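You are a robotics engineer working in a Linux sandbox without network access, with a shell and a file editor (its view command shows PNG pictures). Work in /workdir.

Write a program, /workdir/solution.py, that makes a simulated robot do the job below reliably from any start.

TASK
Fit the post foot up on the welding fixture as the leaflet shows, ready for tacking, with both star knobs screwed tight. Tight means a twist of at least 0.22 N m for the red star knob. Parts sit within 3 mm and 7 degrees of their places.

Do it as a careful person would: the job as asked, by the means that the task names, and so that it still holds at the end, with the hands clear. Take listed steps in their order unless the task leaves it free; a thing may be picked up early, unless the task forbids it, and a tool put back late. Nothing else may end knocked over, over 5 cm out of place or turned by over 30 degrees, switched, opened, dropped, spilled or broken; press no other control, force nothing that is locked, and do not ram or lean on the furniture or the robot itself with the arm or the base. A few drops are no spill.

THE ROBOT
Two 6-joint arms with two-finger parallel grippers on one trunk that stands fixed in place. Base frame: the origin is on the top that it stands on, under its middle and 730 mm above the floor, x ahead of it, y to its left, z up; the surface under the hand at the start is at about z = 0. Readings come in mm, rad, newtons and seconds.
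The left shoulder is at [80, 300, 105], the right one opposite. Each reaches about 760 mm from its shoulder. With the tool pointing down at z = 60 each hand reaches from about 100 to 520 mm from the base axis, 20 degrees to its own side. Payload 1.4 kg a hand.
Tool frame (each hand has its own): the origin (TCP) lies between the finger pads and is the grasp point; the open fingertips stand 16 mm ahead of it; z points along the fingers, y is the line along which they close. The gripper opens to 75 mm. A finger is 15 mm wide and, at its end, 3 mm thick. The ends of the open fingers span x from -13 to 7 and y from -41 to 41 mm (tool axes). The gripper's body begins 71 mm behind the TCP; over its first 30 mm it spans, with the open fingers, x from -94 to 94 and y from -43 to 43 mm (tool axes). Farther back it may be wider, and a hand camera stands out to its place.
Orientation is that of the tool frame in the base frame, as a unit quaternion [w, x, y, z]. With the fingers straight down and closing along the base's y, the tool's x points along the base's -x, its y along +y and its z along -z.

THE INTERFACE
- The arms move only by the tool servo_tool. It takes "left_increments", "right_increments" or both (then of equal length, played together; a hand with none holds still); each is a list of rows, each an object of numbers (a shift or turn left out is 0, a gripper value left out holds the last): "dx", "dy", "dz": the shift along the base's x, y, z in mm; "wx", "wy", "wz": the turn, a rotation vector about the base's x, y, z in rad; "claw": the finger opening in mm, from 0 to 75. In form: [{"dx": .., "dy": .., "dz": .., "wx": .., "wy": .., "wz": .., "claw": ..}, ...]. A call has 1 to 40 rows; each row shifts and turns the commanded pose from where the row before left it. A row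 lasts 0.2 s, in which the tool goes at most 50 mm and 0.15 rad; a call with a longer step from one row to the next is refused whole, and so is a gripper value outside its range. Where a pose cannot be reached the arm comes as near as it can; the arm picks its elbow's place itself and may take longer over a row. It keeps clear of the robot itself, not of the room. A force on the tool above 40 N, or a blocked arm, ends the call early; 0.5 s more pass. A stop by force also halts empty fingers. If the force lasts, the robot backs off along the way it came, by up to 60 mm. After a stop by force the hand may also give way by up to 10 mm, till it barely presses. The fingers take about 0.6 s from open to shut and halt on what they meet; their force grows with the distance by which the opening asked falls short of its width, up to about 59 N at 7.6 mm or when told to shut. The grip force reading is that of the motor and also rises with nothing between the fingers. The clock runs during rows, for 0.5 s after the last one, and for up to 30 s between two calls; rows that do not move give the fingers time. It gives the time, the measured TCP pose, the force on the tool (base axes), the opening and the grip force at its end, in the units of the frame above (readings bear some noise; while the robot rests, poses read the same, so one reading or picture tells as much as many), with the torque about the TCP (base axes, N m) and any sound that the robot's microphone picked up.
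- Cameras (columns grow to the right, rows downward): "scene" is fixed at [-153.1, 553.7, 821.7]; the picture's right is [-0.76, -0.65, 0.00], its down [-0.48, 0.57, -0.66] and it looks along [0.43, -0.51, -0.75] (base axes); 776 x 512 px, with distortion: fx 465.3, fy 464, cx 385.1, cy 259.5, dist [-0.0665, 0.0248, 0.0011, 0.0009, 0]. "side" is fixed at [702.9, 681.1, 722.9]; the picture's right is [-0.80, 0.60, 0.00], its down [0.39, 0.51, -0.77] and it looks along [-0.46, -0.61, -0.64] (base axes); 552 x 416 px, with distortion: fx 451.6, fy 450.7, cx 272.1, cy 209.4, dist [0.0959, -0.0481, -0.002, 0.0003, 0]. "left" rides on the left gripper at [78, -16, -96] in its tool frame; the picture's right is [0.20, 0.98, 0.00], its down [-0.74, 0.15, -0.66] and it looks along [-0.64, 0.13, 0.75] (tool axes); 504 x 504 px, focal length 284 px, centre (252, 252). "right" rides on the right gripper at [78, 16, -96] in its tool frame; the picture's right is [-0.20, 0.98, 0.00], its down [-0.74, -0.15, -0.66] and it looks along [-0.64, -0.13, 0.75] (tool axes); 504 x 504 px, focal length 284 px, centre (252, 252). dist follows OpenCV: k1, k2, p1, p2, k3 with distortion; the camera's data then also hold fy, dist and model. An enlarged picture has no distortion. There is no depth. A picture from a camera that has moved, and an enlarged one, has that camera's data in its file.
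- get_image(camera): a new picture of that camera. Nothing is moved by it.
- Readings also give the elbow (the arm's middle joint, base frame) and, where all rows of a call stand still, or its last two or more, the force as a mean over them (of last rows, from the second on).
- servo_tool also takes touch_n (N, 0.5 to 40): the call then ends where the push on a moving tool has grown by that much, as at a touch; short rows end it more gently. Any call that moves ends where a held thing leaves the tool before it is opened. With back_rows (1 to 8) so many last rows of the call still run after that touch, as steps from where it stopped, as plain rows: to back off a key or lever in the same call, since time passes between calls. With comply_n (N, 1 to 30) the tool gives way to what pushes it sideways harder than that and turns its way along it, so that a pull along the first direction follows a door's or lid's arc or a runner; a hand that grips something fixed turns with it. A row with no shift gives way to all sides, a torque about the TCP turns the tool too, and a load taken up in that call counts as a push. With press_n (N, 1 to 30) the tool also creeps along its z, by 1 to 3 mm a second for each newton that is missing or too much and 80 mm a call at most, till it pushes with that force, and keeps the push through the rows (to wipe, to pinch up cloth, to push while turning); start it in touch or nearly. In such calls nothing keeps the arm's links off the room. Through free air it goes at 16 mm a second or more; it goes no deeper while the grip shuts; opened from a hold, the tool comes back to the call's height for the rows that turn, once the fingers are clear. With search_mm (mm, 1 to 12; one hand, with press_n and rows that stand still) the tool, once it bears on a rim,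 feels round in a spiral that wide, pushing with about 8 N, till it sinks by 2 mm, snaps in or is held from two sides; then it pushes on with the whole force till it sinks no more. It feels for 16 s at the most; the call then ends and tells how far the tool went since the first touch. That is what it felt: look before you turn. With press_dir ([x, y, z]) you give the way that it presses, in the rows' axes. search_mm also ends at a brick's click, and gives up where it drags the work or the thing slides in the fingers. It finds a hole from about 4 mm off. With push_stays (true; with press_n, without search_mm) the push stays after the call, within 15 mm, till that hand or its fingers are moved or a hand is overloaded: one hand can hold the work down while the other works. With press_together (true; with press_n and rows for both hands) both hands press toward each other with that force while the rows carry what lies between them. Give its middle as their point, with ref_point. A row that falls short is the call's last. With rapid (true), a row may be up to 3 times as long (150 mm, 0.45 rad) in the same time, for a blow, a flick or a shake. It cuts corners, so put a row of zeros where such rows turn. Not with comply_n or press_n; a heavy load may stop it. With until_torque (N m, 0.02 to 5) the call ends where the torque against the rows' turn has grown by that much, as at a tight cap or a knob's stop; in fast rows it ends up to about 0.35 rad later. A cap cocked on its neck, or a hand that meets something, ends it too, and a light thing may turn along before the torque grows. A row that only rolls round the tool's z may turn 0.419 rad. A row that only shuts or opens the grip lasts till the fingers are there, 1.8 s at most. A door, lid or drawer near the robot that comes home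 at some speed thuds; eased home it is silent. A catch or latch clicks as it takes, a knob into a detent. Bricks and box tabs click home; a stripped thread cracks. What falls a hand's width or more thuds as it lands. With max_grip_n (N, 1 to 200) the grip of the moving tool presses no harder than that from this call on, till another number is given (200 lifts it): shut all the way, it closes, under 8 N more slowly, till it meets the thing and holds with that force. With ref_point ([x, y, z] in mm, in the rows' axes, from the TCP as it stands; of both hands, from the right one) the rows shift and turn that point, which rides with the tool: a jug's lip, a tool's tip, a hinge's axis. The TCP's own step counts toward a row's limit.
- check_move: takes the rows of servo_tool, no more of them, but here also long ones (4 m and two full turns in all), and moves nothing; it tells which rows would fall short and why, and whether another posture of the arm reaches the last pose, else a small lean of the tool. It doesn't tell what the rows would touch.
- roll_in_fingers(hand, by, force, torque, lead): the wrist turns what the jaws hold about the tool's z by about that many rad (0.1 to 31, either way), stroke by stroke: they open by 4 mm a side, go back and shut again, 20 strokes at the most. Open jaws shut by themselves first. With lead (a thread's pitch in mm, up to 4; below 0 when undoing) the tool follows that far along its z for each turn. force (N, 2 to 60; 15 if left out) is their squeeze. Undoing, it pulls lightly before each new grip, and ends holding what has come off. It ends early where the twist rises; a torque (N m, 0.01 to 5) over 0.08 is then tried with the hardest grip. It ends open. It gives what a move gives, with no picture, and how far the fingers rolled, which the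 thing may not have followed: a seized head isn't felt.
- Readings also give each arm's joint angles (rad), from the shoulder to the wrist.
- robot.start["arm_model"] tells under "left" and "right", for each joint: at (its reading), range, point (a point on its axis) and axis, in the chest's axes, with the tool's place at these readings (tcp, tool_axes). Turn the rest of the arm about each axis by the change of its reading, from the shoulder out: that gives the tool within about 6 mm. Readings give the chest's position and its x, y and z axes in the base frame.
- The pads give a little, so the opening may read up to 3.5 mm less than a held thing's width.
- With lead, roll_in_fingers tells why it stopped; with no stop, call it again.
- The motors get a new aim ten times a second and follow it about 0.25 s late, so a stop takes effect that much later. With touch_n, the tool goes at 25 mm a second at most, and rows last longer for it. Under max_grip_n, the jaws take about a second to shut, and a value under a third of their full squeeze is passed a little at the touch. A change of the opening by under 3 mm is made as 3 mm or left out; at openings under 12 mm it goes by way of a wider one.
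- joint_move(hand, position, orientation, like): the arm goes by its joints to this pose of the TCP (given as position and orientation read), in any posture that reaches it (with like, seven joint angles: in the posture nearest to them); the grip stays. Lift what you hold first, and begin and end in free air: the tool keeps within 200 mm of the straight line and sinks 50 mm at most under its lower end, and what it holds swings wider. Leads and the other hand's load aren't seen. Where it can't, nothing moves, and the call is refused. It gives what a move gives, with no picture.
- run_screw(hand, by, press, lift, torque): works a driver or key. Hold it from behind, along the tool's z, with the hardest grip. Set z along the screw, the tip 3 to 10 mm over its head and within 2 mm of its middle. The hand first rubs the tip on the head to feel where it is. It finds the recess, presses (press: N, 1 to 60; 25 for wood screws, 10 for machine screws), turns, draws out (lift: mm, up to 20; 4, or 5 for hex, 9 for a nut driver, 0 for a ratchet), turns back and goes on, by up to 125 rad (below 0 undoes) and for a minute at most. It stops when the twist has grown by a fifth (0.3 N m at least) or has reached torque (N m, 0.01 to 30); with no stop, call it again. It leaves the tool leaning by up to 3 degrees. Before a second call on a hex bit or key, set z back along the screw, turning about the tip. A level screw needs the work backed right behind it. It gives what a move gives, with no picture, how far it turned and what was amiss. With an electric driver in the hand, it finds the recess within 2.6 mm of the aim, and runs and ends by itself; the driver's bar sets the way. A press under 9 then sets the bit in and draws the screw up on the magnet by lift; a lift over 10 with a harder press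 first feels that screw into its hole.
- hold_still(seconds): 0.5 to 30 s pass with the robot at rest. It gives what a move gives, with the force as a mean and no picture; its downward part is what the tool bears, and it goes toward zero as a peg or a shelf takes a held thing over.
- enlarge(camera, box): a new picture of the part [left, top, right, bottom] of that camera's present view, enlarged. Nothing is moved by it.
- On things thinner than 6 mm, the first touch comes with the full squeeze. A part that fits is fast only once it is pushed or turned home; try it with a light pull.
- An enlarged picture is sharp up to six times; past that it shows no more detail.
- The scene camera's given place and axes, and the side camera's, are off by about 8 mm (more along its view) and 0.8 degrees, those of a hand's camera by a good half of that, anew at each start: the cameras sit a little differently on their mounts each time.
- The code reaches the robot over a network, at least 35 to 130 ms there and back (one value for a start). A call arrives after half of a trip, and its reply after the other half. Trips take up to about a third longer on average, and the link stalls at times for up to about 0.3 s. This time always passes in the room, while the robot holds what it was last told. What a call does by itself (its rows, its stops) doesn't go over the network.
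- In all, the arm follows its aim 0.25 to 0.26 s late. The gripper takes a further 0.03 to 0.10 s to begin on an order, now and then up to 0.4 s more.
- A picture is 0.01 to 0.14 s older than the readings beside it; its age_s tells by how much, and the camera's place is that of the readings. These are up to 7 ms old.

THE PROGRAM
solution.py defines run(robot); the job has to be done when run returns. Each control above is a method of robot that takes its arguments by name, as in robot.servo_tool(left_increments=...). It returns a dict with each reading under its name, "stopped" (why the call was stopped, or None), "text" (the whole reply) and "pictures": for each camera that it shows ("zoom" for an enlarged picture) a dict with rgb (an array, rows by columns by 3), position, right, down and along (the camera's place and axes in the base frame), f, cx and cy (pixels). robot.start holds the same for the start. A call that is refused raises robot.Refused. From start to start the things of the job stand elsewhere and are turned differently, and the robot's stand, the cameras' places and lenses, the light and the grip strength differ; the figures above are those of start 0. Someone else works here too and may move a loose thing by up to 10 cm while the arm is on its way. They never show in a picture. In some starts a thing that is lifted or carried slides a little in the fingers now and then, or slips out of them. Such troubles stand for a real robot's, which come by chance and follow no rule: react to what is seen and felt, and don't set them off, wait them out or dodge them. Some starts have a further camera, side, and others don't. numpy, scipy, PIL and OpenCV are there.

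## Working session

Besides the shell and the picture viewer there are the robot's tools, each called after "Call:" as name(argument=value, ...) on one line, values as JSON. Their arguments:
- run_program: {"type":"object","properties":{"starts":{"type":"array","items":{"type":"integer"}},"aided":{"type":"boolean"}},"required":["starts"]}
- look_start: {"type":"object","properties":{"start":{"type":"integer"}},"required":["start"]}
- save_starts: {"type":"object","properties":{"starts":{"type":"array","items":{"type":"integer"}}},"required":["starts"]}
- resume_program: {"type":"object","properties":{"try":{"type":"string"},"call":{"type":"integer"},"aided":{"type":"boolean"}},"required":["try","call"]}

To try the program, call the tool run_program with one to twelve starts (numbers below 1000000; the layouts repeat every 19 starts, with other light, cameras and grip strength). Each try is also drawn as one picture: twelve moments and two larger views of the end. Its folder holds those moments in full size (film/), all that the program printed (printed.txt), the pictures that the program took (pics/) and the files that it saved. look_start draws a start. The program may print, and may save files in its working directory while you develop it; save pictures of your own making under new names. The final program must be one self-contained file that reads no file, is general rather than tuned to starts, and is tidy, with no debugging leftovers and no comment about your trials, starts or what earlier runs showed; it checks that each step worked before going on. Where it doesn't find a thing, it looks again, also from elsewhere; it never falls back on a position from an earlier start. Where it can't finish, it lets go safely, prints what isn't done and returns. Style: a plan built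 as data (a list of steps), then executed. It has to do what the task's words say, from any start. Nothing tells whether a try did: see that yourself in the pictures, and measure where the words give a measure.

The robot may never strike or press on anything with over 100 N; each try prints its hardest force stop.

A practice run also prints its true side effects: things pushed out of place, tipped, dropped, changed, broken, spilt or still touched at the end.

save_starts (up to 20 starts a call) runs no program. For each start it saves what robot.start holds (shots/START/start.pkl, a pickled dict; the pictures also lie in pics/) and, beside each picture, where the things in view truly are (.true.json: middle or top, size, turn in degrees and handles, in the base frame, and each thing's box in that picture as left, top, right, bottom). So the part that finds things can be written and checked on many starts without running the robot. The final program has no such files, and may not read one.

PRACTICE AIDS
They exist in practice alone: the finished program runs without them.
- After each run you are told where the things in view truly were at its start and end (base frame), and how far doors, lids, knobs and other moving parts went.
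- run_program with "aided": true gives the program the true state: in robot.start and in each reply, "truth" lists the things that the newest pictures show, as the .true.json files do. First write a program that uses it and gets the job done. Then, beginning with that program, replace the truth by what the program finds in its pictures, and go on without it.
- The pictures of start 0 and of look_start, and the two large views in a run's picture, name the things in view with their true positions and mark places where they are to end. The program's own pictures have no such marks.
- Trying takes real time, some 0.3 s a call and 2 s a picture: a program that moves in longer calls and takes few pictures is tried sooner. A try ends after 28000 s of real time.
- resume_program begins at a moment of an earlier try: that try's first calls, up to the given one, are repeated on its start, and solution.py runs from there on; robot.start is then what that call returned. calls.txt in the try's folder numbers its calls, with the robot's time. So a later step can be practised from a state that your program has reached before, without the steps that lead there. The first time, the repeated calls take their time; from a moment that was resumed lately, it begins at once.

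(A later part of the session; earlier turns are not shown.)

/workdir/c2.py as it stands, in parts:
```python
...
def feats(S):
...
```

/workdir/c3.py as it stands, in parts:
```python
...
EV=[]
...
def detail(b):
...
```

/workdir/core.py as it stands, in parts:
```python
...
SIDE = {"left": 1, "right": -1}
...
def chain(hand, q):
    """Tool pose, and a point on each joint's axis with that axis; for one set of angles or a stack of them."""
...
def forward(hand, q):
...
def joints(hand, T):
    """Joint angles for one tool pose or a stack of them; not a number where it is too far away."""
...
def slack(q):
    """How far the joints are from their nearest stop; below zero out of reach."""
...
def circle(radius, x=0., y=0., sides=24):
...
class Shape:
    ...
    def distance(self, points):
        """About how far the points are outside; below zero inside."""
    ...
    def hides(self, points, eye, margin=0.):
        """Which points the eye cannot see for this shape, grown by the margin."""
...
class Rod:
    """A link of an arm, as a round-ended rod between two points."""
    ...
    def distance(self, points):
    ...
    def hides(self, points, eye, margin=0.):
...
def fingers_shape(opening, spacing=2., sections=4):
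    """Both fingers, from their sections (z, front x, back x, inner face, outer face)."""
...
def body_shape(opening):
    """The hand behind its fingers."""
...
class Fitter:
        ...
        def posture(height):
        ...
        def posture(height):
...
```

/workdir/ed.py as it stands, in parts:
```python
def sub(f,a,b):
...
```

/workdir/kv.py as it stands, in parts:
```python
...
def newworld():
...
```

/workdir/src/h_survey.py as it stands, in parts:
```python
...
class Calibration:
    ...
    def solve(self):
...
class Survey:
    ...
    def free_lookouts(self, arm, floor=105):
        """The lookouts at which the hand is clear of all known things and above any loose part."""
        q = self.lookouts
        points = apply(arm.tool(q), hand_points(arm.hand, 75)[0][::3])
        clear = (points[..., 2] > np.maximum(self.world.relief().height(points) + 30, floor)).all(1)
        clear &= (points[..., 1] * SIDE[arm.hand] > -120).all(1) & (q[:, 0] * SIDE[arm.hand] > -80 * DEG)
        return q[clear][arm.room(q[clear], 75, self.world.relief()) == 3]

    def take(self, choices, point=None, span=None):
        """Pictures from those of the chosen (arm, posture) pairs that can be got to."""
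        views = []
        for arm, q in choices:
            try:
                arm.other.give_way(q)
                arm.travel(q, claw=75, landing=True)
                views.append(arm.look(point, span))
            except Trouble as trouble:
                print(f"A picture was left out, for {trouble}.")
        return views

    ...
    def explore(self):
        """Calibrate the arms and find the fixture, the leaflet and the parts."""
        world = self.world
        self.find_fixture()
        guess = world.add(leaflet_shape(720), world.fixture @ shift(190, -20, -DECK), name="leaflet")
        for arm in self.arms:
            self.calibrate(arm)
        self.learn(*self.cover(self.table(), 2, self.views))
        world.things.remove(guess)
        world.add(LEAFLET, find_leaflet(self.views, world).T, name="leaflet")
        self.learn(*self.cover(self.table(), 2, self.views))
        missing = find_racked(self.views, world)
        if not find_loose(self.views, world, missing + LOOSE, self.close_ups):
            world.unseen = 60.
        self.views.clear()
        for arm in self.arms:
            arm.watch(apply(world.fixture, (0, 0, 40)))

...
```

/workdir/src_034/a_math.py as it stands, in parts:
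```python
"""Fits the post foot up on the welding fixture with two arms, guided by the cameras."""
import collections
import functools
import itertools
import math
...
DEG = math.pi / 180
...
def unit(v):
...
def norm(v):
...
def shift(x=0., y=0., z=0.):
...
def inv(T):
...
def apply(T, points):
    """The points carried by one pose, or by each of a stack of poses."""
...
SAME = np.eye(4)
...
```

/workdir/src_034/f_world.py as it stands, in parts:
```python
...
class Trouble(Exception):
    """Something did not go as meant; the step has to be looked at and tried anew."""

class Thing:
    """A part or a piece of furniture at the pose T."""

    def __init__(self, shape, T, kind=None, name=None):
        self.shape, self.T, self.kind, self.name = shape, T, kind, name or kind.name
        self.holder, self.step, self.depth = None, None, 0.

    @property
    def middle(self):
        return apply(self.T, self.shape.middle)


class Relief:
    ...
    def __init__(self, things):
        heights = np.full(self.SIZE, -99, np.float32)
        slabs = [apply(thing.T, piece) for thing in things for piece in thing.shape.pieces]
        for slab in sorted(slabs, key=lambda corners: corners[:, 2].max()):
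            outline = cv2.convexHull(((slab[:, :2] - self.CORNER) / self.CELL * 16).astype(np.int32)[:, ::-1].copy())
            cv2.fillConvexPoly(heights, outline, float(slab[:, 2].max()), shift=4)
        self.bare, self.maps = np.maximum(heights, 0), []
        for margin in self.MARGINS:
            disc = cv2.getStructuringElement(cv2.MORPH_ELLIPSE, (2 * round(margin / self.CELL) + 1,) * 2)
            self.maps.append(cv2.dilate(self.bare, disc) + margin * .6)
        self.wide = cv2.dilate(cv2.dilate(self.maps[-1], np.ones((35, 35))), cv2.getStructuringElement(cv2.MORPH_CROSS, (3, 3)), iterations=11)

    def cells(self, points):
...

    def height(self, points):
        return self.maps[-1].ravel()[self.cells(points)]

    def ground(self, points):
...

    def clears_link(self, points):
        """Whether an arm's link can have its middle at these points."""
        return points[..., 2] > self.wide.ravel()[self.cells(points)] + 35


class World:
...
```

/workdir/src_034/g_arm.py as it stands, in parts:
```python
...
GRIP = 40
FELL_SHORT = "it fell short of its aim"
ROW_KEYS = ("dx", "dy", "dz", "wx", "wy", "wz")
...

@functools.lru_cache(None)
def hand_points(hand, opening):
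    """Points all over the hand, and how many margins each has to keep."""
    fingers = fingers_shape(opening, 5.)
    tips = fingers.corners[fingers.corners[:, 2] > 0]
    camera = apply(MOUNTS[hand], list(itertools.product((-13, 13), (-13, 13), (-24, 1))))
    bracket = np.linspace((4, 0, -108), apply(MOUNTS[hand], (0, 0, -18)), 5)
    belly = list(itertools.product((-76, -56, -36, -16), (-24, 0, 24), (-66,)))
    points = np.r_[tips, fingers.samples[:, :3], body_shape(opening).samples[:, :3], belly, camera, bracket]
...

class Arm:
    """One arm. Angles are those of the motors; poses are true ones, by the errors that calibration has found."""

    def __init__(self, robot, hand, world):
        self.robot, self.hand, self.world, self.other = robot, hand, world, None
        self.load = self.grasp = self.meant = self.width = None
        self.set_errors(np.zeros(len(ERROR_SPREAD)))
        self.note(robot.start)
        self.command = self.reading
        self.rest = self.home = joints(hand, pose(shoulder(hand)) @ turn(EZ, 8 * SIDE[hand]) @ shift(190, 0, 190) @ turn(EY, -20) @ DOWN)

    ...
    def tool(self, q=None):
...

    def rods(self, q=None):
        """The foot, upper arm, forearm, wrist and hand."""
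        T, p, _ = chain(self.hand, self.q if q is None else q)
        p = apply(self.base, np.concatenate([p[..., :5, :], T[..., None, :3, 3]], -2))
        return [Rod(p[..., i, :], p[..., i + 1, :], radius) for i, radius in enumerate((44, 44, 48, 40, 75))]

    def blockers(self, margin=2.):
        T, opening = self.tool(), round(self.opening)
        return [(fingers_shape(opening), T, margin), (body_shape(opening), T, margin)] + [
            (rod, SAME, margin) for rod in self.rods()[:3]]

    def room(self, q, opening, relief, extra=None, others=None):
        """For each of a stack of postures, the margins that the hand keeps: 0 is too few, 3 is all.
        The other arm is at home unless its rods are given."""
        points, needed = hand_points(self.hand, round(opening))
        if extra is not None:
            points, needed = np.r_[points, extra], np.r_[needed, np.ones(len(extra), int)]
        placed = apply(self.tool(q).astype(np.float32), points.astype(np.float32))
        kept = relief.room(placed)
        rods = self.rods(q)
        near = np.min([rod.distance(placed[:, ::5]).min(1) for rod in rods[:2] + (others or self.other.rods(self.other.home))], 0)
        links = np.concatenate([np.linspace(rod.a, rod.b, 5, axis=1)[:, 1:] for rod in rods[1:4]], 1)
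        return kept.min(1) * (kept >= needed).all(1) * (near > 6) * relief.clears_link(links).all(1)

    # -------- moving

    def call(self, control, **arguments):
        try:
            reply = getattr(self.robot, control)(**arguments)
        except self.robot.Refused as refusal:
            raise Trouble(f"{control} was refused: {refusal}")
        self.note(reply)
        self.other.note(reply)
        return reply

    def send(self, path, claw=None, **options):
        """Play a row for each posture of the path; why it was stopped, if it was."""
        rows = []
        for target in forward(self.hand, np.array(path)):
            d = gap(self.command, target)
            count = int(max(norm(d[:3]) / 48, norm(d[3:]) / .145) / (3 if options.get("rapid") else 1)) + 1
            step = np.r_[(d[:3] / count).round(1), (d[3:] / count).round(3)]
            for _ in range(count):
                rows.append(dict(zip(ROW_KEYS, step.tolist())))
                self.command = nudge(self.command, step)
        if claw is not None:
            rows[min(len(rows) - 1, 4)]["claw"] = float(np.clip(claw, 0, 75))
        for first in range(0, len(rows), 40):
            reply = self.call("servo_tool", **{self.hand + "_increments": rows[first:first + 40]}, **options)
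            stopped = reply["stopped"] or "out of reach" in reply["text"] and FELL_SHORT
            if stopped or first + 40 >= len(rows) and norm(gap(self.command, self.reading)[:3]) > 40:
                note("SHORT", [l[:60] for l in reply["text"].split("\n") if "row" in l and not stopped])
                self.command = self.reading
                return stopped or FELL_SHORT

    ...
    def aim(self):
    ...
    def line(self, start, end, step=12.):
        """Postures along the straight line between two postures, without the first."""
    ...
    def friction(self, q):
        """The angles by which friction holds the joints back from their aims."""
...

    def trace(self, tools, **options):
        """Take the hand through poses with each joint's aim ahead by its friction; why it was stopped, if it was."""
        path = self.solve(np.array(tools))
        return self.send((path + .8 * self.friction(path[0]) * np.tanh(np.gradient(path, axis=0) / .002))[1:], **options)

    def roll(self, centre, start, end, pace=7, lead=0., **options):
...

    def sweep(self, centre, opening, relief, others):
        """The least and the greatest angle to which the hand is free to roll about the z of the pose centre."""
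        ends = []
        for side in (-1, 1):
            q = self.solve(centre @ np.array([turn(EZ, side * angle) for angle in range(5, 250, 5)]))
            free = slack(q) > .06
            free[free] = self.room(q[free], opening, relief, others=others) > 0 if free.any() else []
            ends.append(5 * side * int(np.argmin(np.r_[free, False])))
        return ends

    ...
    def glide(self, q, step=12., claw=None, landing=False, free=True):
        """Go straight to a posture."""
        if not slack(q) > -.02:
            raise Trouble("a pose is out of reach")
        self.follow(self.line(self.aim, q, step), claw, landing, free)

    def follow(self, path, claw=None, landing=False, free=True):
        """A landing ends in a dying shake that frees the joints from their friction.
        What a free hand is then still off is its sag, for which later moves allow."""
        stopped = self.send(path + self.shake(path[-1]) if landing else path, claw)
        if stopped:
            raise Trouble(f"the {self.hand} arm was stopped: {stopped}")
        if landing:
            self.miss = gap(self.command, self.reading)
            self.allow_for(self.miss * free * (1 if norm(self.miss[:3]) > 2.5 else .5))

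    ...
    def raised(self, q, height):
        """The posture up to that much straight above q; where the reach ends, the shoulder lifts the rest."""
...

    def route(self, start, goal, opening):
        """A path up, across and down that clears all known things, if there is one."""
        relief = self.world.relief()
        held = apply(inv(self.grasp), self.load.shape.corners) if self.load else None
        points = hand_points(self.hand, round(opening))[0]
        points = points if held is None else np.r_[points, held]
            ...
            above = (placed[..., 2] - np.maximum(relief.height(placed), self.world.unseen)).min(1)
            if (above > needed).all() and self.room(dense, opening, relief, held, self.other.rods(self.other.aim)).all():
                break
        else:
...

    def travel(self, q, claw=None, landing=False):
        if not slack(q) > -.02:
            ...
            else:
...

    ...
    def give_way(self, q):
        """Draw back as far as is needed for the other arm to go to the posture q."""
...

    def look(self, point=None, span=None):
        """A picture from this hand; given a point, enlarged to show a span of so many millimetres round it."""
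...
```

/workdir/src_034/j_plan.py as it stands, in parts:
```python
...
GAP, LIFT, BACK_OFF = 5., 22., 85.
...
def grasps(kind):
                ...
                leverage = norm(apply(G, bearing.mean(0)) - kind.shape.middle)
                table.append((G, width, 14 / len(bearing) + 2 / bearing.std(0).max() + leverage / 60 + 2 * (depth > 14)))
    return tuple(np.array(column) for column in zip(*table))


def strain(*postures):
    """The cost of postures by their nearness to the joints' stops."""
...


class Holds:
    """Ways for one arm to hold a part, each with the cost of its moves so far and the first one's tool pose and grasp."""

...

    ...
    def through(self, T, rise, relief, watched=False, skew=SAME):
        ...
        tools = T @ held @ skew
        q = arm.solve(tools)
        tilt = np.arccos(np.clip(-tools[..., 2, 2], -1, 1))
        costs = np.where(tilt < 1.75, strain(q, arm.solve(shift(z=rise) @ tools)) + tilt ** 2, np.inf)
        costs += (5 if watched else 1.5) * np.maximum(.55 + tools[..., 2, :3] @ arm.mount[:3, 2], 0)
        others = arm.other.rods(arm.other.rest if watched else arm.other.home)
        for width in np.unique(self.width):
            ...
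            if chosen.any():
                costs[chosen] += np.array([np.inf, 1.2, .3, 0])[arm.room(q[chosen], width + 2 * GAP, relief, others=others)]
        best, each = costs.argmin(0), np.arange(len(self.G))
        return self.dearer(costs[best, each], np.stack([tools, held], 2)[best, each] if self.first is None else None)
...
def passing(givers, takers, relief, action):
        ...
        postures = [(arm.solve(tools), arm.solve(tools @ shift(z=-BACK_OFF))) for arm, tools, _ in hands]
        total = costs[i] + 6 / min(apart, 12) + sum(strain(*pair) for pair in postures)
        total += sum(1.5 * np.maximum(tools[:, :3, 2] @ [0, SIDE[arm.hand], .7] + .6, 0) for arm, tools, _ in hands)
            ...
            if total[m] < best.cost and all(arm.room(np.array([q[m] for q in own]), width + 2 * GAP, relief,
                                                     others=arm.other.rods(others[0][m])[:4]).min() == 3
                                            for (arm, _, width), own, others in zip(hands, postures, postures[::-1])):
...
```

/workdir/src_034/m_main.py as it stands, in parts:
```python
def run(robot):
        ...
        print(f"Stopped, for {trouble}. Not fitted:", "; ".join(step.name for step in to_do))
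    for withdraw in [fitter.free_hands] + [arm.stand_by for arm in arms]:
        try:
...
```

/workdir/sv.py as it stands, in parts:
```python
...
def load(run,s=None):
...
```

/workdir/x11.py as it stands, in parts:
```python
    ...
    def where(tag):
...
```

```bash
cd /workdir
cat > e1.py <<'E'
from ed import sub
f='src/f_world.py'
sub(f,'''        self.wide = cv2.dilate(cv2.dilate(self.maps[-1], np.ones((35, 35))), cv2.getStructuringElement(cv2.MORPH_CROSS, (3, 3)), iterations=11)
''','''        self.wide, plus = [self.maps[-1]], cv2.getStructuringElement(cv2.MORPH_CROSS, (3, 3))
        for square, diamond in ((25, 7), (11, 4)):
            self.wide.append(cv2.dilate(cv2.dilate(self.wide[-1], np.ones((square, square))), plus, iterations=diamond))
''')
sub(f,'''    def height(self, points):
        return self.maps[-1].ravel()[self.cells(points)]
''','''    def height(self, points, width=0):
        """The greatest height within 9, 37 or 51 mm of each point, for the widths 0, 1 and 2."""
        return self.wide[width].ravel()[self.cells(points)]
''')
sub(f,'''
    def clears_link(self, points):
        """Whether an arm's link can have its middle at these points."""
        return points[..., 2] > self.wide.ravel()[self.cells(points)] + 35
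''','')
sub(f,'''class Thing:''','''class Blocked(Trouble):
    """An arm cannot get to a posture."""

    def __init__(self, arm, q, why):
        super().__init__(f"the {arm.hand} arm {why}")
        self.arm, self.q = arm, q


class Thing:''')
f='src/g_arm.py'
sub(f,'''class Arm:''','''@functools.lru_cache(None)
def hand_hull(hand, opening):
    """The hand's outermost points, and some between them."""
    points = hand_points(hand, opening)[0]
    return np.r_[points[ConvexHull(points).vertices], points[::9]]


class Arm:''')
sub(f,'''        self.rest = self.home = joints(''','''        self.barred = []
        self.home = joints(''')
s=open(f).read()
a=s.index('    def rods(self'); b=s.index('    # -------- moving')
s=s[:a]+'''    def rods(self, q=None):
        """The foot, upper arm, forearm and wrist, and the hand lengthwise and across."""
        T, p, _ = chain(self.hand, self.q if q is None else q)
        p = apply(self.base, np.concatenate([p[..., :5, :], apply(T, [(0, 0, -25), (-70, 0, -85), (70, 0, -100)])], -2))
        return [Rod(p[..., i, :], p[..., i + 1, :], radius) for i, radius in ((0, 49), (1, 36), (2, 44), (3, 40), (4, 50), (6, 45))]

    def blockers(self, margin=2.):
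        T, opening = self.tool(), round(self.opening)
        return [(fingers_shape(opening), T, margin), (body_shape(opening), T, margin)] + [
            (rod, SAME, margin + 5) for rod in self.rods()[:3]]

    def clearance(self, q, opening, others, extra=None):
        """For each of a stack of postures, by how much the arm keeps clear of itself, and of the other arm's rods."""
        hull, rods = hand_hull(self.hand, round(opening)), self.rods(q)
        true = apply(self.tool(q), hull if extra is None else np.r_[hull, extra[::len(extra) // 20 + 1]])
        both = np.concatenate([true, apply(self.base @ forward(self.hand, q), hull)], 1)
        links = np.concatenate([np.linspace(rod.a, rod.b, 4, axis=1)[:, 1:] for rod in rods[1:4]], 1)
        apart = [np.minimum(rod.distance(true).min(1), rod.distance(links).min(1) - 40) - margin
                 for rod, margin in zip(others, (8, 28, 28, 28, 20, 20))]
        return np.min([rod.distance(both).min(1) for rod in rods[:2]], 0), np.min(apart, 0)

    def room(self, q, opening, relief, others=None, extra=None, spare=8):
        """For each of a stack of postures, the margins that the arm keeps: 0 is too few, 3 is all.
        The other arm is at home unless its rods are given."""
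        points, needed = hand_points(self.hand, round(opening))
        if extra is not None:
            points, needed = np.r_[points, extra], np.r_[needed, np.ones(len(extra), int)]
        kept = relief.room(apply(self.tool(q).astype(np.float32), points.astype(np.float32)))
        near = np.minimum(*self.clearance(q, opening, others or self.other.rods(self.other.home), extra))
        links = np.concatenate([np.linspace(rod.a, rod.b, 5, axis=1)[:, 1:] for rod in self.rods(q)[1:4]], 1)
        clear = (kept >= needed).all(1) & (links[..., 2] > relief.height(links, 1 + (spare > 0)) + 35).all(1)
        return np.minimum(kept.min(1), np.digitize(near - spare, (0, 6, 12))) * clear

    def strain(self, *postures):
        """The cost of postures by their nearness to the joints' stops and to where the arm could not get."""
        margin = np.min([slack(q) for q in postures], 0)
        barred = np.any([np.abs(q - bar).max(-1) < .25 for q in postures for bar in self.barred], 0)
        return np.where(margin > .045, .08 / (np.abs(margin) + .02) + 8 * barred, np.inf)

    def refuges(self):
        """The home posture, and those farther to the arm's own side for which there is room."""
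        q = self.home + np.outer([0, 35, 70], [SIDE[self.hand] * DEG, 0, 0, 0, 0, 0])
        return list(q[:1 + int(np.cumprod(self.room(q[1:], 75, self.world.relief()) == 3).sum())])

'''+s[b:]
open(f,'w').write(s)
sub(f,'''        rows = []
        for target in''','''        if not np.isfinite(path).all():
            raise Blocked(self, self.aim, "cannot reach a pose")
        rows = []
        for target in''')
sub(f,'''        path = self.solve(np.array(tools))
        return self.send((path + .8 * self.friction(path[0]) * np.tanh(np.gradient(path, axis=0) / .002))[1:], **options)
''','''        return self.send(self.ahead(self.solve(np.array(tools))), **options)
''')
sub(f,'''    def trace(self, tools, **options):
        """Take the hand through poses with each joint's aim ahead by its friction; why it was stopped, if it was."""
''','''    def ahead(self, path):
        """The path from its second posture on, with each joint's aim ahead by its friction."""
        return list(path + .8 * self.friction(path[0]) * np.tanh(np.gradient(path, axis=0) / .002))[1:]

    def creep(self, q):
        """Land at a posture, keeping closely to the straight line there."""
        self.follow(self.ahead(np.array([self.aim] + self.line(self.aim, q, 4.))) + [q], landing=True)

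    def trace(self, tools, **options):
        """Take the hand closely through poses; why it was stopped, if it was."""
''')
sub(f,'''    def sweep(self, centre, opening, relief, others):''','''    def sweep(self, centre, opening):''')
sub(f,'''        ends = []
        for side in (-1, 1):''','''        ends, relief, others = [], self.world.relief(), self.other.rods(self.other.refuges()[-1])
        for side in (-1, 1):''')
sub(f,'''self.room(q[free], opening, relief, others=others) > 0''','''self.room(q[free], opening, relief, others) > 0''')
sub(f,'''        if not slack(q) > -.02:
            raise Trouble("a pose is out of reach")
        self.follow(''','''        if not slack(q) > -.02:
            raise Blocked(self, self.aim, "cannot reach a pose")
        self.follow(''')
sub(f,'''        if stopped:
            raise Trouble(f"the {self.hand} arm was stopped: {stopped}")''','''        if stopped == FELL_SHORT:
            raise Blocked(self, path[-1], stopped)
        if stopped:
            raise Trouble(f"the {self.hand} arm was {stopped}")''')
sub(f,'FELL_SHORT = "it fell short of its aim"','FELL_SHORT = "fell short of its aim"')
sub(f,'''    def route(self, start, goal, opening):
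        """A path up, across and down that clears all known things, if there is one."""
        relief = self.world.relief()
        held = apply(inv(self.grasp), self.load.shape.corners) if self.load else None
''','''    def route(self, start, goal, opening, tight):
        """A path up, across and down that clears all known things, if there is one.
        A tight one may come as near to the arms as its ends are."""
        relief, others = self.world.relief(), self.other.rods()
        held = apply(inv(self.grasp), self.load.shape.corners) if self.load else None
        spare = min(np.min(self.clearance(np.array([start, goal]), opening, others, held)), 0) - 3 if tight else 6
''')
sub(f,'''self.room(dense, opening, relief, held, self.other.rods(self.other.aim)).all():''','''self.room(dense, opening, relief, others, held, spare).all():''')
s=open(f).read()
a=s.index('    def travel(self'); b=s.index('    def look(self')
s=s[:a]+'''    def go(self, q, claw=None, landing=False):
        """Go to a posture by a clear path, if need be by way of the home posture."""
        drawn_in = [np.r_[yaw, self.home[1:]] for yaw in (self.aim[0], q[0])]
        for tight, stops in itertools.product((False, True), ([q], [self.home, q], drawn_in + [q])):
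            legs = [self.route(a, b, max(self.opening, claw or 0), tight) for a, b in zip([self.aim] + stops, stops)]
            if all(legs):
                return self.follow(sum(legs, []), claw, landing)
        raise Blocked(self, q, "has no clear path")

    def travel(self, q, claw=None, landing=False):
        """Go to a posture; the other arm draws back as far as is needed."""
        if not slack(q) > -.02:
            raise Blocked(self, self.aim, "cannot reach a pose")
        for spare in (25, 90):
            with contextlib.suppress(Blocked):
                self.other.make_way(np.r_[np.linspace(self.raised(self.aim, 60), self.raised(q, 60), 12)[2:], [q]], spare)
                return self.go(q, claw, landing)
        self.go(q, claw, landing)

    def make_way(self, way, spare=25):
        """Draw back, unless the hand is loaded, until the other arm has so much to spare in the postures of its way."""
        places = [self.aim] + self.refuges() * (not self.load)
        best = np.argmax([min(self.other.clearance(way, 75, self.rods(q))[1].min(), spare) for q in places])
        if np.abs(places[best] - self.aim).max() > .1:
            self.go(places[best], claw=75)

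    def withdraw(self):
        if np.abs(self.aim - self.home)[1:].max() > .1 or (self.aim - self.home)[0] * SIDE[self.hand] < -.1:
            self.travel(self.home, claw=None if self.load else 75)

    # -------- looking

    def watch(self, point):
        """Go where the camera shows this point past the other hand, unless it does so already."""
        turns = np.array(list(itertools.product(np.array([-20, 0, 25, 50]) * SIDE[self.hand], [0], [0], range(-30, 11, 10),
                                                range(-60, 61, 10), range(-110, 111, 10))))
        q = np.r_[[self.aim], self.home + turns * DEG]
        tools = self.tool(q)
        sight = unit(apply(np.linalg.inv(tools @ self.mount), [point])[:, 0])
        cost = np.linalg.norm(sight - unit([0, -.42, 1]), axis=1) + np.abs(q - self.home) @ [.06, .1, .1, .11, .17, .03]
        cost += np.maximum(210 - np.linalg.norm(tools[:, :2, 3] - point[:2], axis=1), 0) / 120 + 9 * (slack(q) < .1)
        cost[0] -= .2
        best = np.argsort(cost)[:300]
        q, cost, others = q[best], cost[best], self.other.rods()
        cost += np.maximum(40 - self.clearance(q, 75, others)[1], 0) / 30 + 9 * (self.room(q, 75, self.world.relief(), others) < 3)
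        around, screens = point + np.c_[circle(20, sides=8), np.tile([-12, 0], 4)], self.other.blockers(0.)
        best = np.argsort(cost)[:60]
        for i in best:
            eye = (self.tool(q[i]) @ self.mount)[:3, 3]
            cost[i] += np.any([shape.hides(apply(inv(T), around), apply(inv(T), eye)) for shape, T, _ in screens], 0).mean()
        best = q[best[cost[best].argmin()]]
        if np.abs(best - self.aim).max() > .01:
            with contextlib.suppress(Blocked):
                self.go(best, claw=75)

'''+s[b:]
open(f,'w').write(s)
sub('src/a_math.py','import collections\n','import collections\nimport contextlib\n')
f='src/h_survey.py'
sub(f,'''                arm.other.give_way(q)
''','')
sub(f,'''        for arm in self.arms:
            arm.watch(apply(world.fixture, (0, 0, 40)))
''','')
sub(f,"self.world.relief()) == 3]","self.world.relief(), spare=2) == 3]")
f='src/j_plan.py'
s=open(f).read()
a=s.index('def strain('); b=s.index('class Holds')
open(f,'w').write(s[:a]+s[b:])
sub(f,'''        q = arm.solve(tools)
        tilt =''','''        q, high = arm.solve(tools), arm.solve(shift(z=rise + 20) @ tools)
        tilt =''')
sub(f,"strain(q, arm.solve(shift(z=rise) @ tools))","arm.strain(q, arm.solve(shift(z=rise) @ tools))")
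sub(f,"others = arm.other.rods(arm.other.rest if watched else arm.other.home)","others = arm.other.rods(self.refuge)")
sub(f,'''                costs[chosen] += np.array([np.inf, 1.2, .3, 0])[arm.room(q[chosen], width + 2 * GAP, relief, others=others)]
''','''                room = arm.room(q[chosen], width + 2 * GAP, relief, others)
                above = np.nan_to_num(np.minimum(*arm.clearance(high[chosen], width + 2 * GAP, others)), nan=99)
                costs[chosen] += np.array([np.inf, 1.2, .3, 0])[room * (above > 4)]
''')
sub(f,"others = arm.other.rods(self.refuge)","others = arm.other.rods(arm.other.refuges(relief)[-1])")
sub('src/g_arm.py',"def refuges(self):","def refuges(self, relief):")
sub('src/g_arm.py',"self.room(q[1:], 75, self.world.relief()) == 3","self.room(q[1:], 75, relief) == 3")
sub('src/g_arm.py',"        ends, relief, others = [], self.world.relief(), self.other.rods(self.other.refuges()[-1])\n","        ends, relief = [], self.world.relief()\n        others = self.other.rods(self.other.refuges(relief)[-1])\n")
sub('src/g_arm.py',"self.refuges() * (not self.load)","self.refuges(self.world.relief()) * (not self.load)")
sub(f,"sum(strain(*pair) for pair in postures)","giver.strain(*postures[0]) + taker.strain(*postures[1])")
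sub(f,"others=arm.other.rods(others[0][m])[:4])","arm.other.rods(others[0][m])[:4])")
sub(f,"leverage / 60 + 2 * (depth > 14)))","leverage / 60 + 2 * (depth > 14)\n                              + 1.5 * (kind.round and width < 12)))")
sub('src/m_main.py','arm.stand_by','arm.withdraw')
E
python3 e1.py && python3 build.py z && cat > c8.py <<'E'
from c3 import *
from kv import newworld
w,arms=newworld(); A={a.hand:a for a in arms}
def cl(b):
    a=A[b[0]]; o=a.other
    c=a.clearance(b[1][None],75,o.rods(b[2])); c2=o.clearance(b[2][None],75,a.rods(b[1]))
    return c[0][0],c[1][0],c2[1][0]
for name,S in (('other',[b for b in B+EV if b[3] and b[5]<1.6]),('own',[b for b in B if not b[3] and b[4]=='own' and b[5]<1.6])):
    X=np.array([cl(b) for b in S]); k=1 if name=='other' else 0
    print(name,np.sort(X[:,k]).round().astype(int))
X=np.array([cl(b) for b in FREE]); print('free',[np.sort(X[:,k])[:30].round().astype(int) for k in (0,1)])
print(len(hand_hull('left',75)),len(hand_points('left',75)[0]))
E
python3 c8.py
```

```text
other [-68 -65 -65 -65 -65 -64 -64 -63 -62 -62 -62 -61 -60 -58 -57 -56 -55 -55 -54 -53 -52 -50 -49 -47 -46 -46 -44 -43 -42 -42 -42 -42 -42 -41 -41 -39 -38 -37 -37 -36 -35 -35 -34 -32 -32 -32 -31 -31 -31
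 -30 -30 -30 -30 -29 -29 -29 -29 -28 -28 -27 -27 -27 -27 -27 -27 -26 -26 -25 -25 -25 -25 -25 -24 -24 -24 -24 -23 -23 -23 -23 -22 -22 -22 -22 -22 -22 -21 -21 -21 -21 -21 -21 -21 -19 -19 -19 -19 -18
 -18 -18 -18 -17 -17 -16 -16 -15 -15 -15 -14 -14 -13 -12 -12 -12 -11 -11 -10  -9  -9  -9  -8  -8  -7  -7  -7  -6  -6  -6  -6  -5  -5  -4  -4  -4  -4  -3  -3  -1  -1   0   1   1   1   2   2   4   4
   5  10  10  12  14  14  16  16  16  17  17  22  24  26  26  26  27  27  27  28  32  35  36]
own [-14 -12 -11 -10 -10  -9  -8  -8  -8  -8  -8  -8  -8  -7  -7  -7  -7  -7  -7  -6  -6  -6  -6  -6  -6  -6  -5  -5  -5  -4  -4  -4  -4  -4  -4  -4  -3  -3  -3  -2  -2  -2  -2  -2  -1  -1  -1  -1  -1
   0   0   0   0   0   1   1   1   2   2   3   3   4   4   9  12  14  15  16  17]
free [array([-18, -15, -12, -12, -11,  -8,  -7,  -6,  -5,  -3,  -1,  -1,   1,   1,   2,   2,   3,   3,   5,   8,   9,   9,  10,  10,  11,  12,  14,  14,  14,  16]), array([-67, -66, -65, -64, -64, -61, -61, -60, -60, -59, -58, -57, -56, -56, -56, -56, -56, -56, -56, -55, -55, -53, -53, -53, -52, -52, -52, -52, -51, -51])]
76 339
```

```bash
cd /workdir && cat >> c8.py <<'E'
for b in [b for b in B+EV if (b[3] or b[4]=='own') and b[5]<1.6]:
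    c=cl(b)
    if c[1 if b[3] else 0]>5:
        F,G=feats([b]); print(b[3],b[4],np.round(c),detail(b),round(F['hand-hand'][0]),round(F['link-link'][0]),round(G['mast-hand'][0]),round(G['mast-link'][0]),b[1].round(1),round(b[5],1))
E
python3 c8.py | tail -32 | cut -c1-220
```

```text
own [-14 -12 -11 -10 -10  -9  -8  -8  -8  -8  -8  -8  -8  -7  -7  -7  -7  -7  -7  -6  -6  -6  -6  -6  -6  -6  -5  -5  -5  -4  -4  -4  -4  -4  -4  -4  -3  -3  -3  -2  -2  -2  -2  -2  -1  -1  -1  -1  -1
   0   0   0   0   0   1   1   1   2   2   3   3   4   4   9  12  14  15  16  17]
free [array([-18, -15, -12, -12, -11,  -8,  -7,  -6,  -5,  -3,  -1,  -1,   1,   1,   2,   2,   3,   3,   5,   8,   9,   9,  10,  10,  11,  12,  14,  14,  14,  16]), array([-67, -66, -65, -64, -64, -61, -61, -60, -60, -59
76 339
False own [ 15. 475. 475.] (64, 'up', array([  7.,  57., -43.]), array([  4., -36.,  54.])) 585 587 266 250 [-0.4 -0.1  2.4  1.3  0.2 -0.9] 1.0
True foot [182.  14.  11.] (78, 'up', array([ -88.,   32., -195.]), array([108.,  69., -36.])) 136 122 66 60 [-1.5  0.9  1.   1.4 -0.5  1.3] 0.3
False own [ 12. 486. 486.] (38, 'up', array([ 90.,   5., -87.]), array([ 7., 35., 15.])) 541 598 216 255 [-0.3 -0.   2.5  1.3  0.6  0.7] 0.8
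True mid [150.  10.  16.] (93, 'wr', array([-59.,  60., -71.]), array([ 85., -57., -72.])) 34 176 191 182 [-0.8  0.   1.6  1.  -0.2  0.3] 1.2
True foot [216.  26.  35.] (98, 'fore', array([ -22.,  -32., -195.]), array([16., 98.,  0.])) 107 139 84 82 [-1.5  0.5  1.   0.9 -1.1 -0.8] 1.0
True foot [241.  12. -26.] (77, 'wr', array([ 85., -31., -87.]), array([121.,  57., -19.])) 39 209 206 149 [-0.9  0.6  1.1  0.2  0.4 -1.2] 0.4
True foot [193.  10.   6.] (79, 'up', array([ -96.,   32., -116.]), array([206.,  72.,  31.])) 102 131 81 46 [-1.7  0.4  1.5 -0.  -1.2  1.4] 0.8
True foot [151.  17.  20.] (97, 'wr', array([-3., 40., 14.]), array([120.,  15., -84.])) 42 237 43 120 [-1.2  0.6  1.2  1.1  0.8 -0.5] 1.1
True foot [181.  22.  33.] (92, 'wr', array([  6., -40.,  14.]), array([110.,  27., -81.])) 59 272 162 177 [-0.8  0.2  1.3  0.8  0.9 -0.6] 0.7
True foot [185.  35.  39.] (107, 'fore', array([-98., -60., -64.]), array([  83., -105.,   17.])) 171 164 69 86 [ 1.5  0.4  1.   1.   0.7 -1.1] 0.8
False own [ 14. 472. 472.] (40, 'up', array([ 90.,  -5., -87.]), array([ 44., -35.,  19.])) 524 584 208 248 [ 0.3 -0.2  2.4  1.3 -0.2 -0.4] 0.5
False own [  9. 469. 469.] (38, 'up', array([ 90.,   5., -87.]), array([ 7., 34., 18.])) 527 581 201 246 [-0.1 -0.4  2.5  1.2  0.4  0.6] 1.1
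True foot [169.  27.   7.] (100, 'wr', array([-98.,  60., -64.]), array([141., -36., -65.])) 31 171 152 146 [-1.1  0.3  1.5  1.  -0.3  0.1] 0.4
True mid [142.  32.  54.] (103, 'wr', array([-90.,  60., -71.]), array([  95.,   13., -100.])) 65 171 184 186 [ 0.6 -0.4  2.   0.5  0.3 -0.1] 1.3
True foot [196.  24.  11.] (92, 'fore', array([ -88.,  -32., -195.]), array([300.,  78., -10.])) 26 141 113 129 [ 1.   0.6  1.1  1.1 -0.1  0.7] 0.3
True foot [225.  17.  -1.] (66, 'up', array([ -96.,   32., -116.]), array([134.,  64., -19.])) 207 130 71 51 [-1.6  0.5  1.7 -0.1 -1.   1.3] 0.5
True mid [69. 28. 21.] (102, 'wr', array([ -96.,  -24., -195.]), array([117.,  55., -74.])) 40 153 154 190 [-0.6 -0.7  2.3  0.6 -0.4  0.3] 0.7
True foot [191.  14.   4.] (74, 'wr', array([-98., -60., -64.]), array([109.,  65.,  -4.])) 45 170 134 142 [1.1 0.3 1.3 1.2 0.7 0.5] 0.2
True mid [189.  16.  32.] (95, 'wr', array([ 6., 40., 14.]), array([ 97., -29., -87.])) 54 277 154 162 [-0.9  0.2  1.1  1.3 -0.1 -1.5] 1.1
False own [ 17. 456. 441.] (35, 'up', array([ 90.,   5., -87.]), array([26., 32., 14.])) 474 572 172 215 [ 0.3 -0.4  2.4  1.3  0.5  0.6] 0.9
False own [ 16. 476. 476.] (43, 'up', array([ 85., -31., -87.]), array([39., 33., 27.])) 519 588 209 250 [ 0.3 -0.1  2.4  1.3  0.3  0.7] 0.7
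True 2:309 [182.  36.  21.] (99, 'wr', array([ 6., 40., 14.]), array([ 96., -42., -87.])) 39 257 39 132 [1.2 0.4 1.2 1.3 0.1 0.8] 0
True 11:232 [82. 27. 16.] (80, 'up', array([-98., -48., -57.]), array([ 16., -73.,  32.])) 43 175 195 244 [ 0.1 -0.4  1.9  1.3  0.1 -0.3] 0
True 11:236 [195.  16.  26.] (80, 'up', array([-98., -48., -57.]), array([ 17., -73.,  33.])) 43 174 53 99 [ 1.5  0.6  1.2  1.1 -0.1 -0.7] 0
True 11:238 [84. 26. 16.] (80, 'up', array([-98., -48., -57.]), array([ 17., -73.,  33.])) 43 175 194 243 [ 0.1 -0.4  1.9  1.3  0.2 -0.3] 0
True 11:240 [195.  16.  25.] (80, 'up', array([-98., -48., -57.]), array([ 17., -73.,  33.])) 43 175 53 99 [ 1.5  0.6  1.2  1.1 -0.1 -0.7] 0
True 11:242 [84. 26. 16.] (80, 'up', array([-98., -48., -57.]), array([ 17., -73.,  33.])) 43 175 194 244 [ 0.1 -0.4  1.9  1.3  0.2 -0.3] 0
True 15:231 [203.  27.   2.] (98, 'wr', array([  6., -40.,  14.]), array([ 68., -62., -75.])) 52 185 92 95 [ 1.3  0.8  1.2  1.1  0.7 -1.8] 0
```

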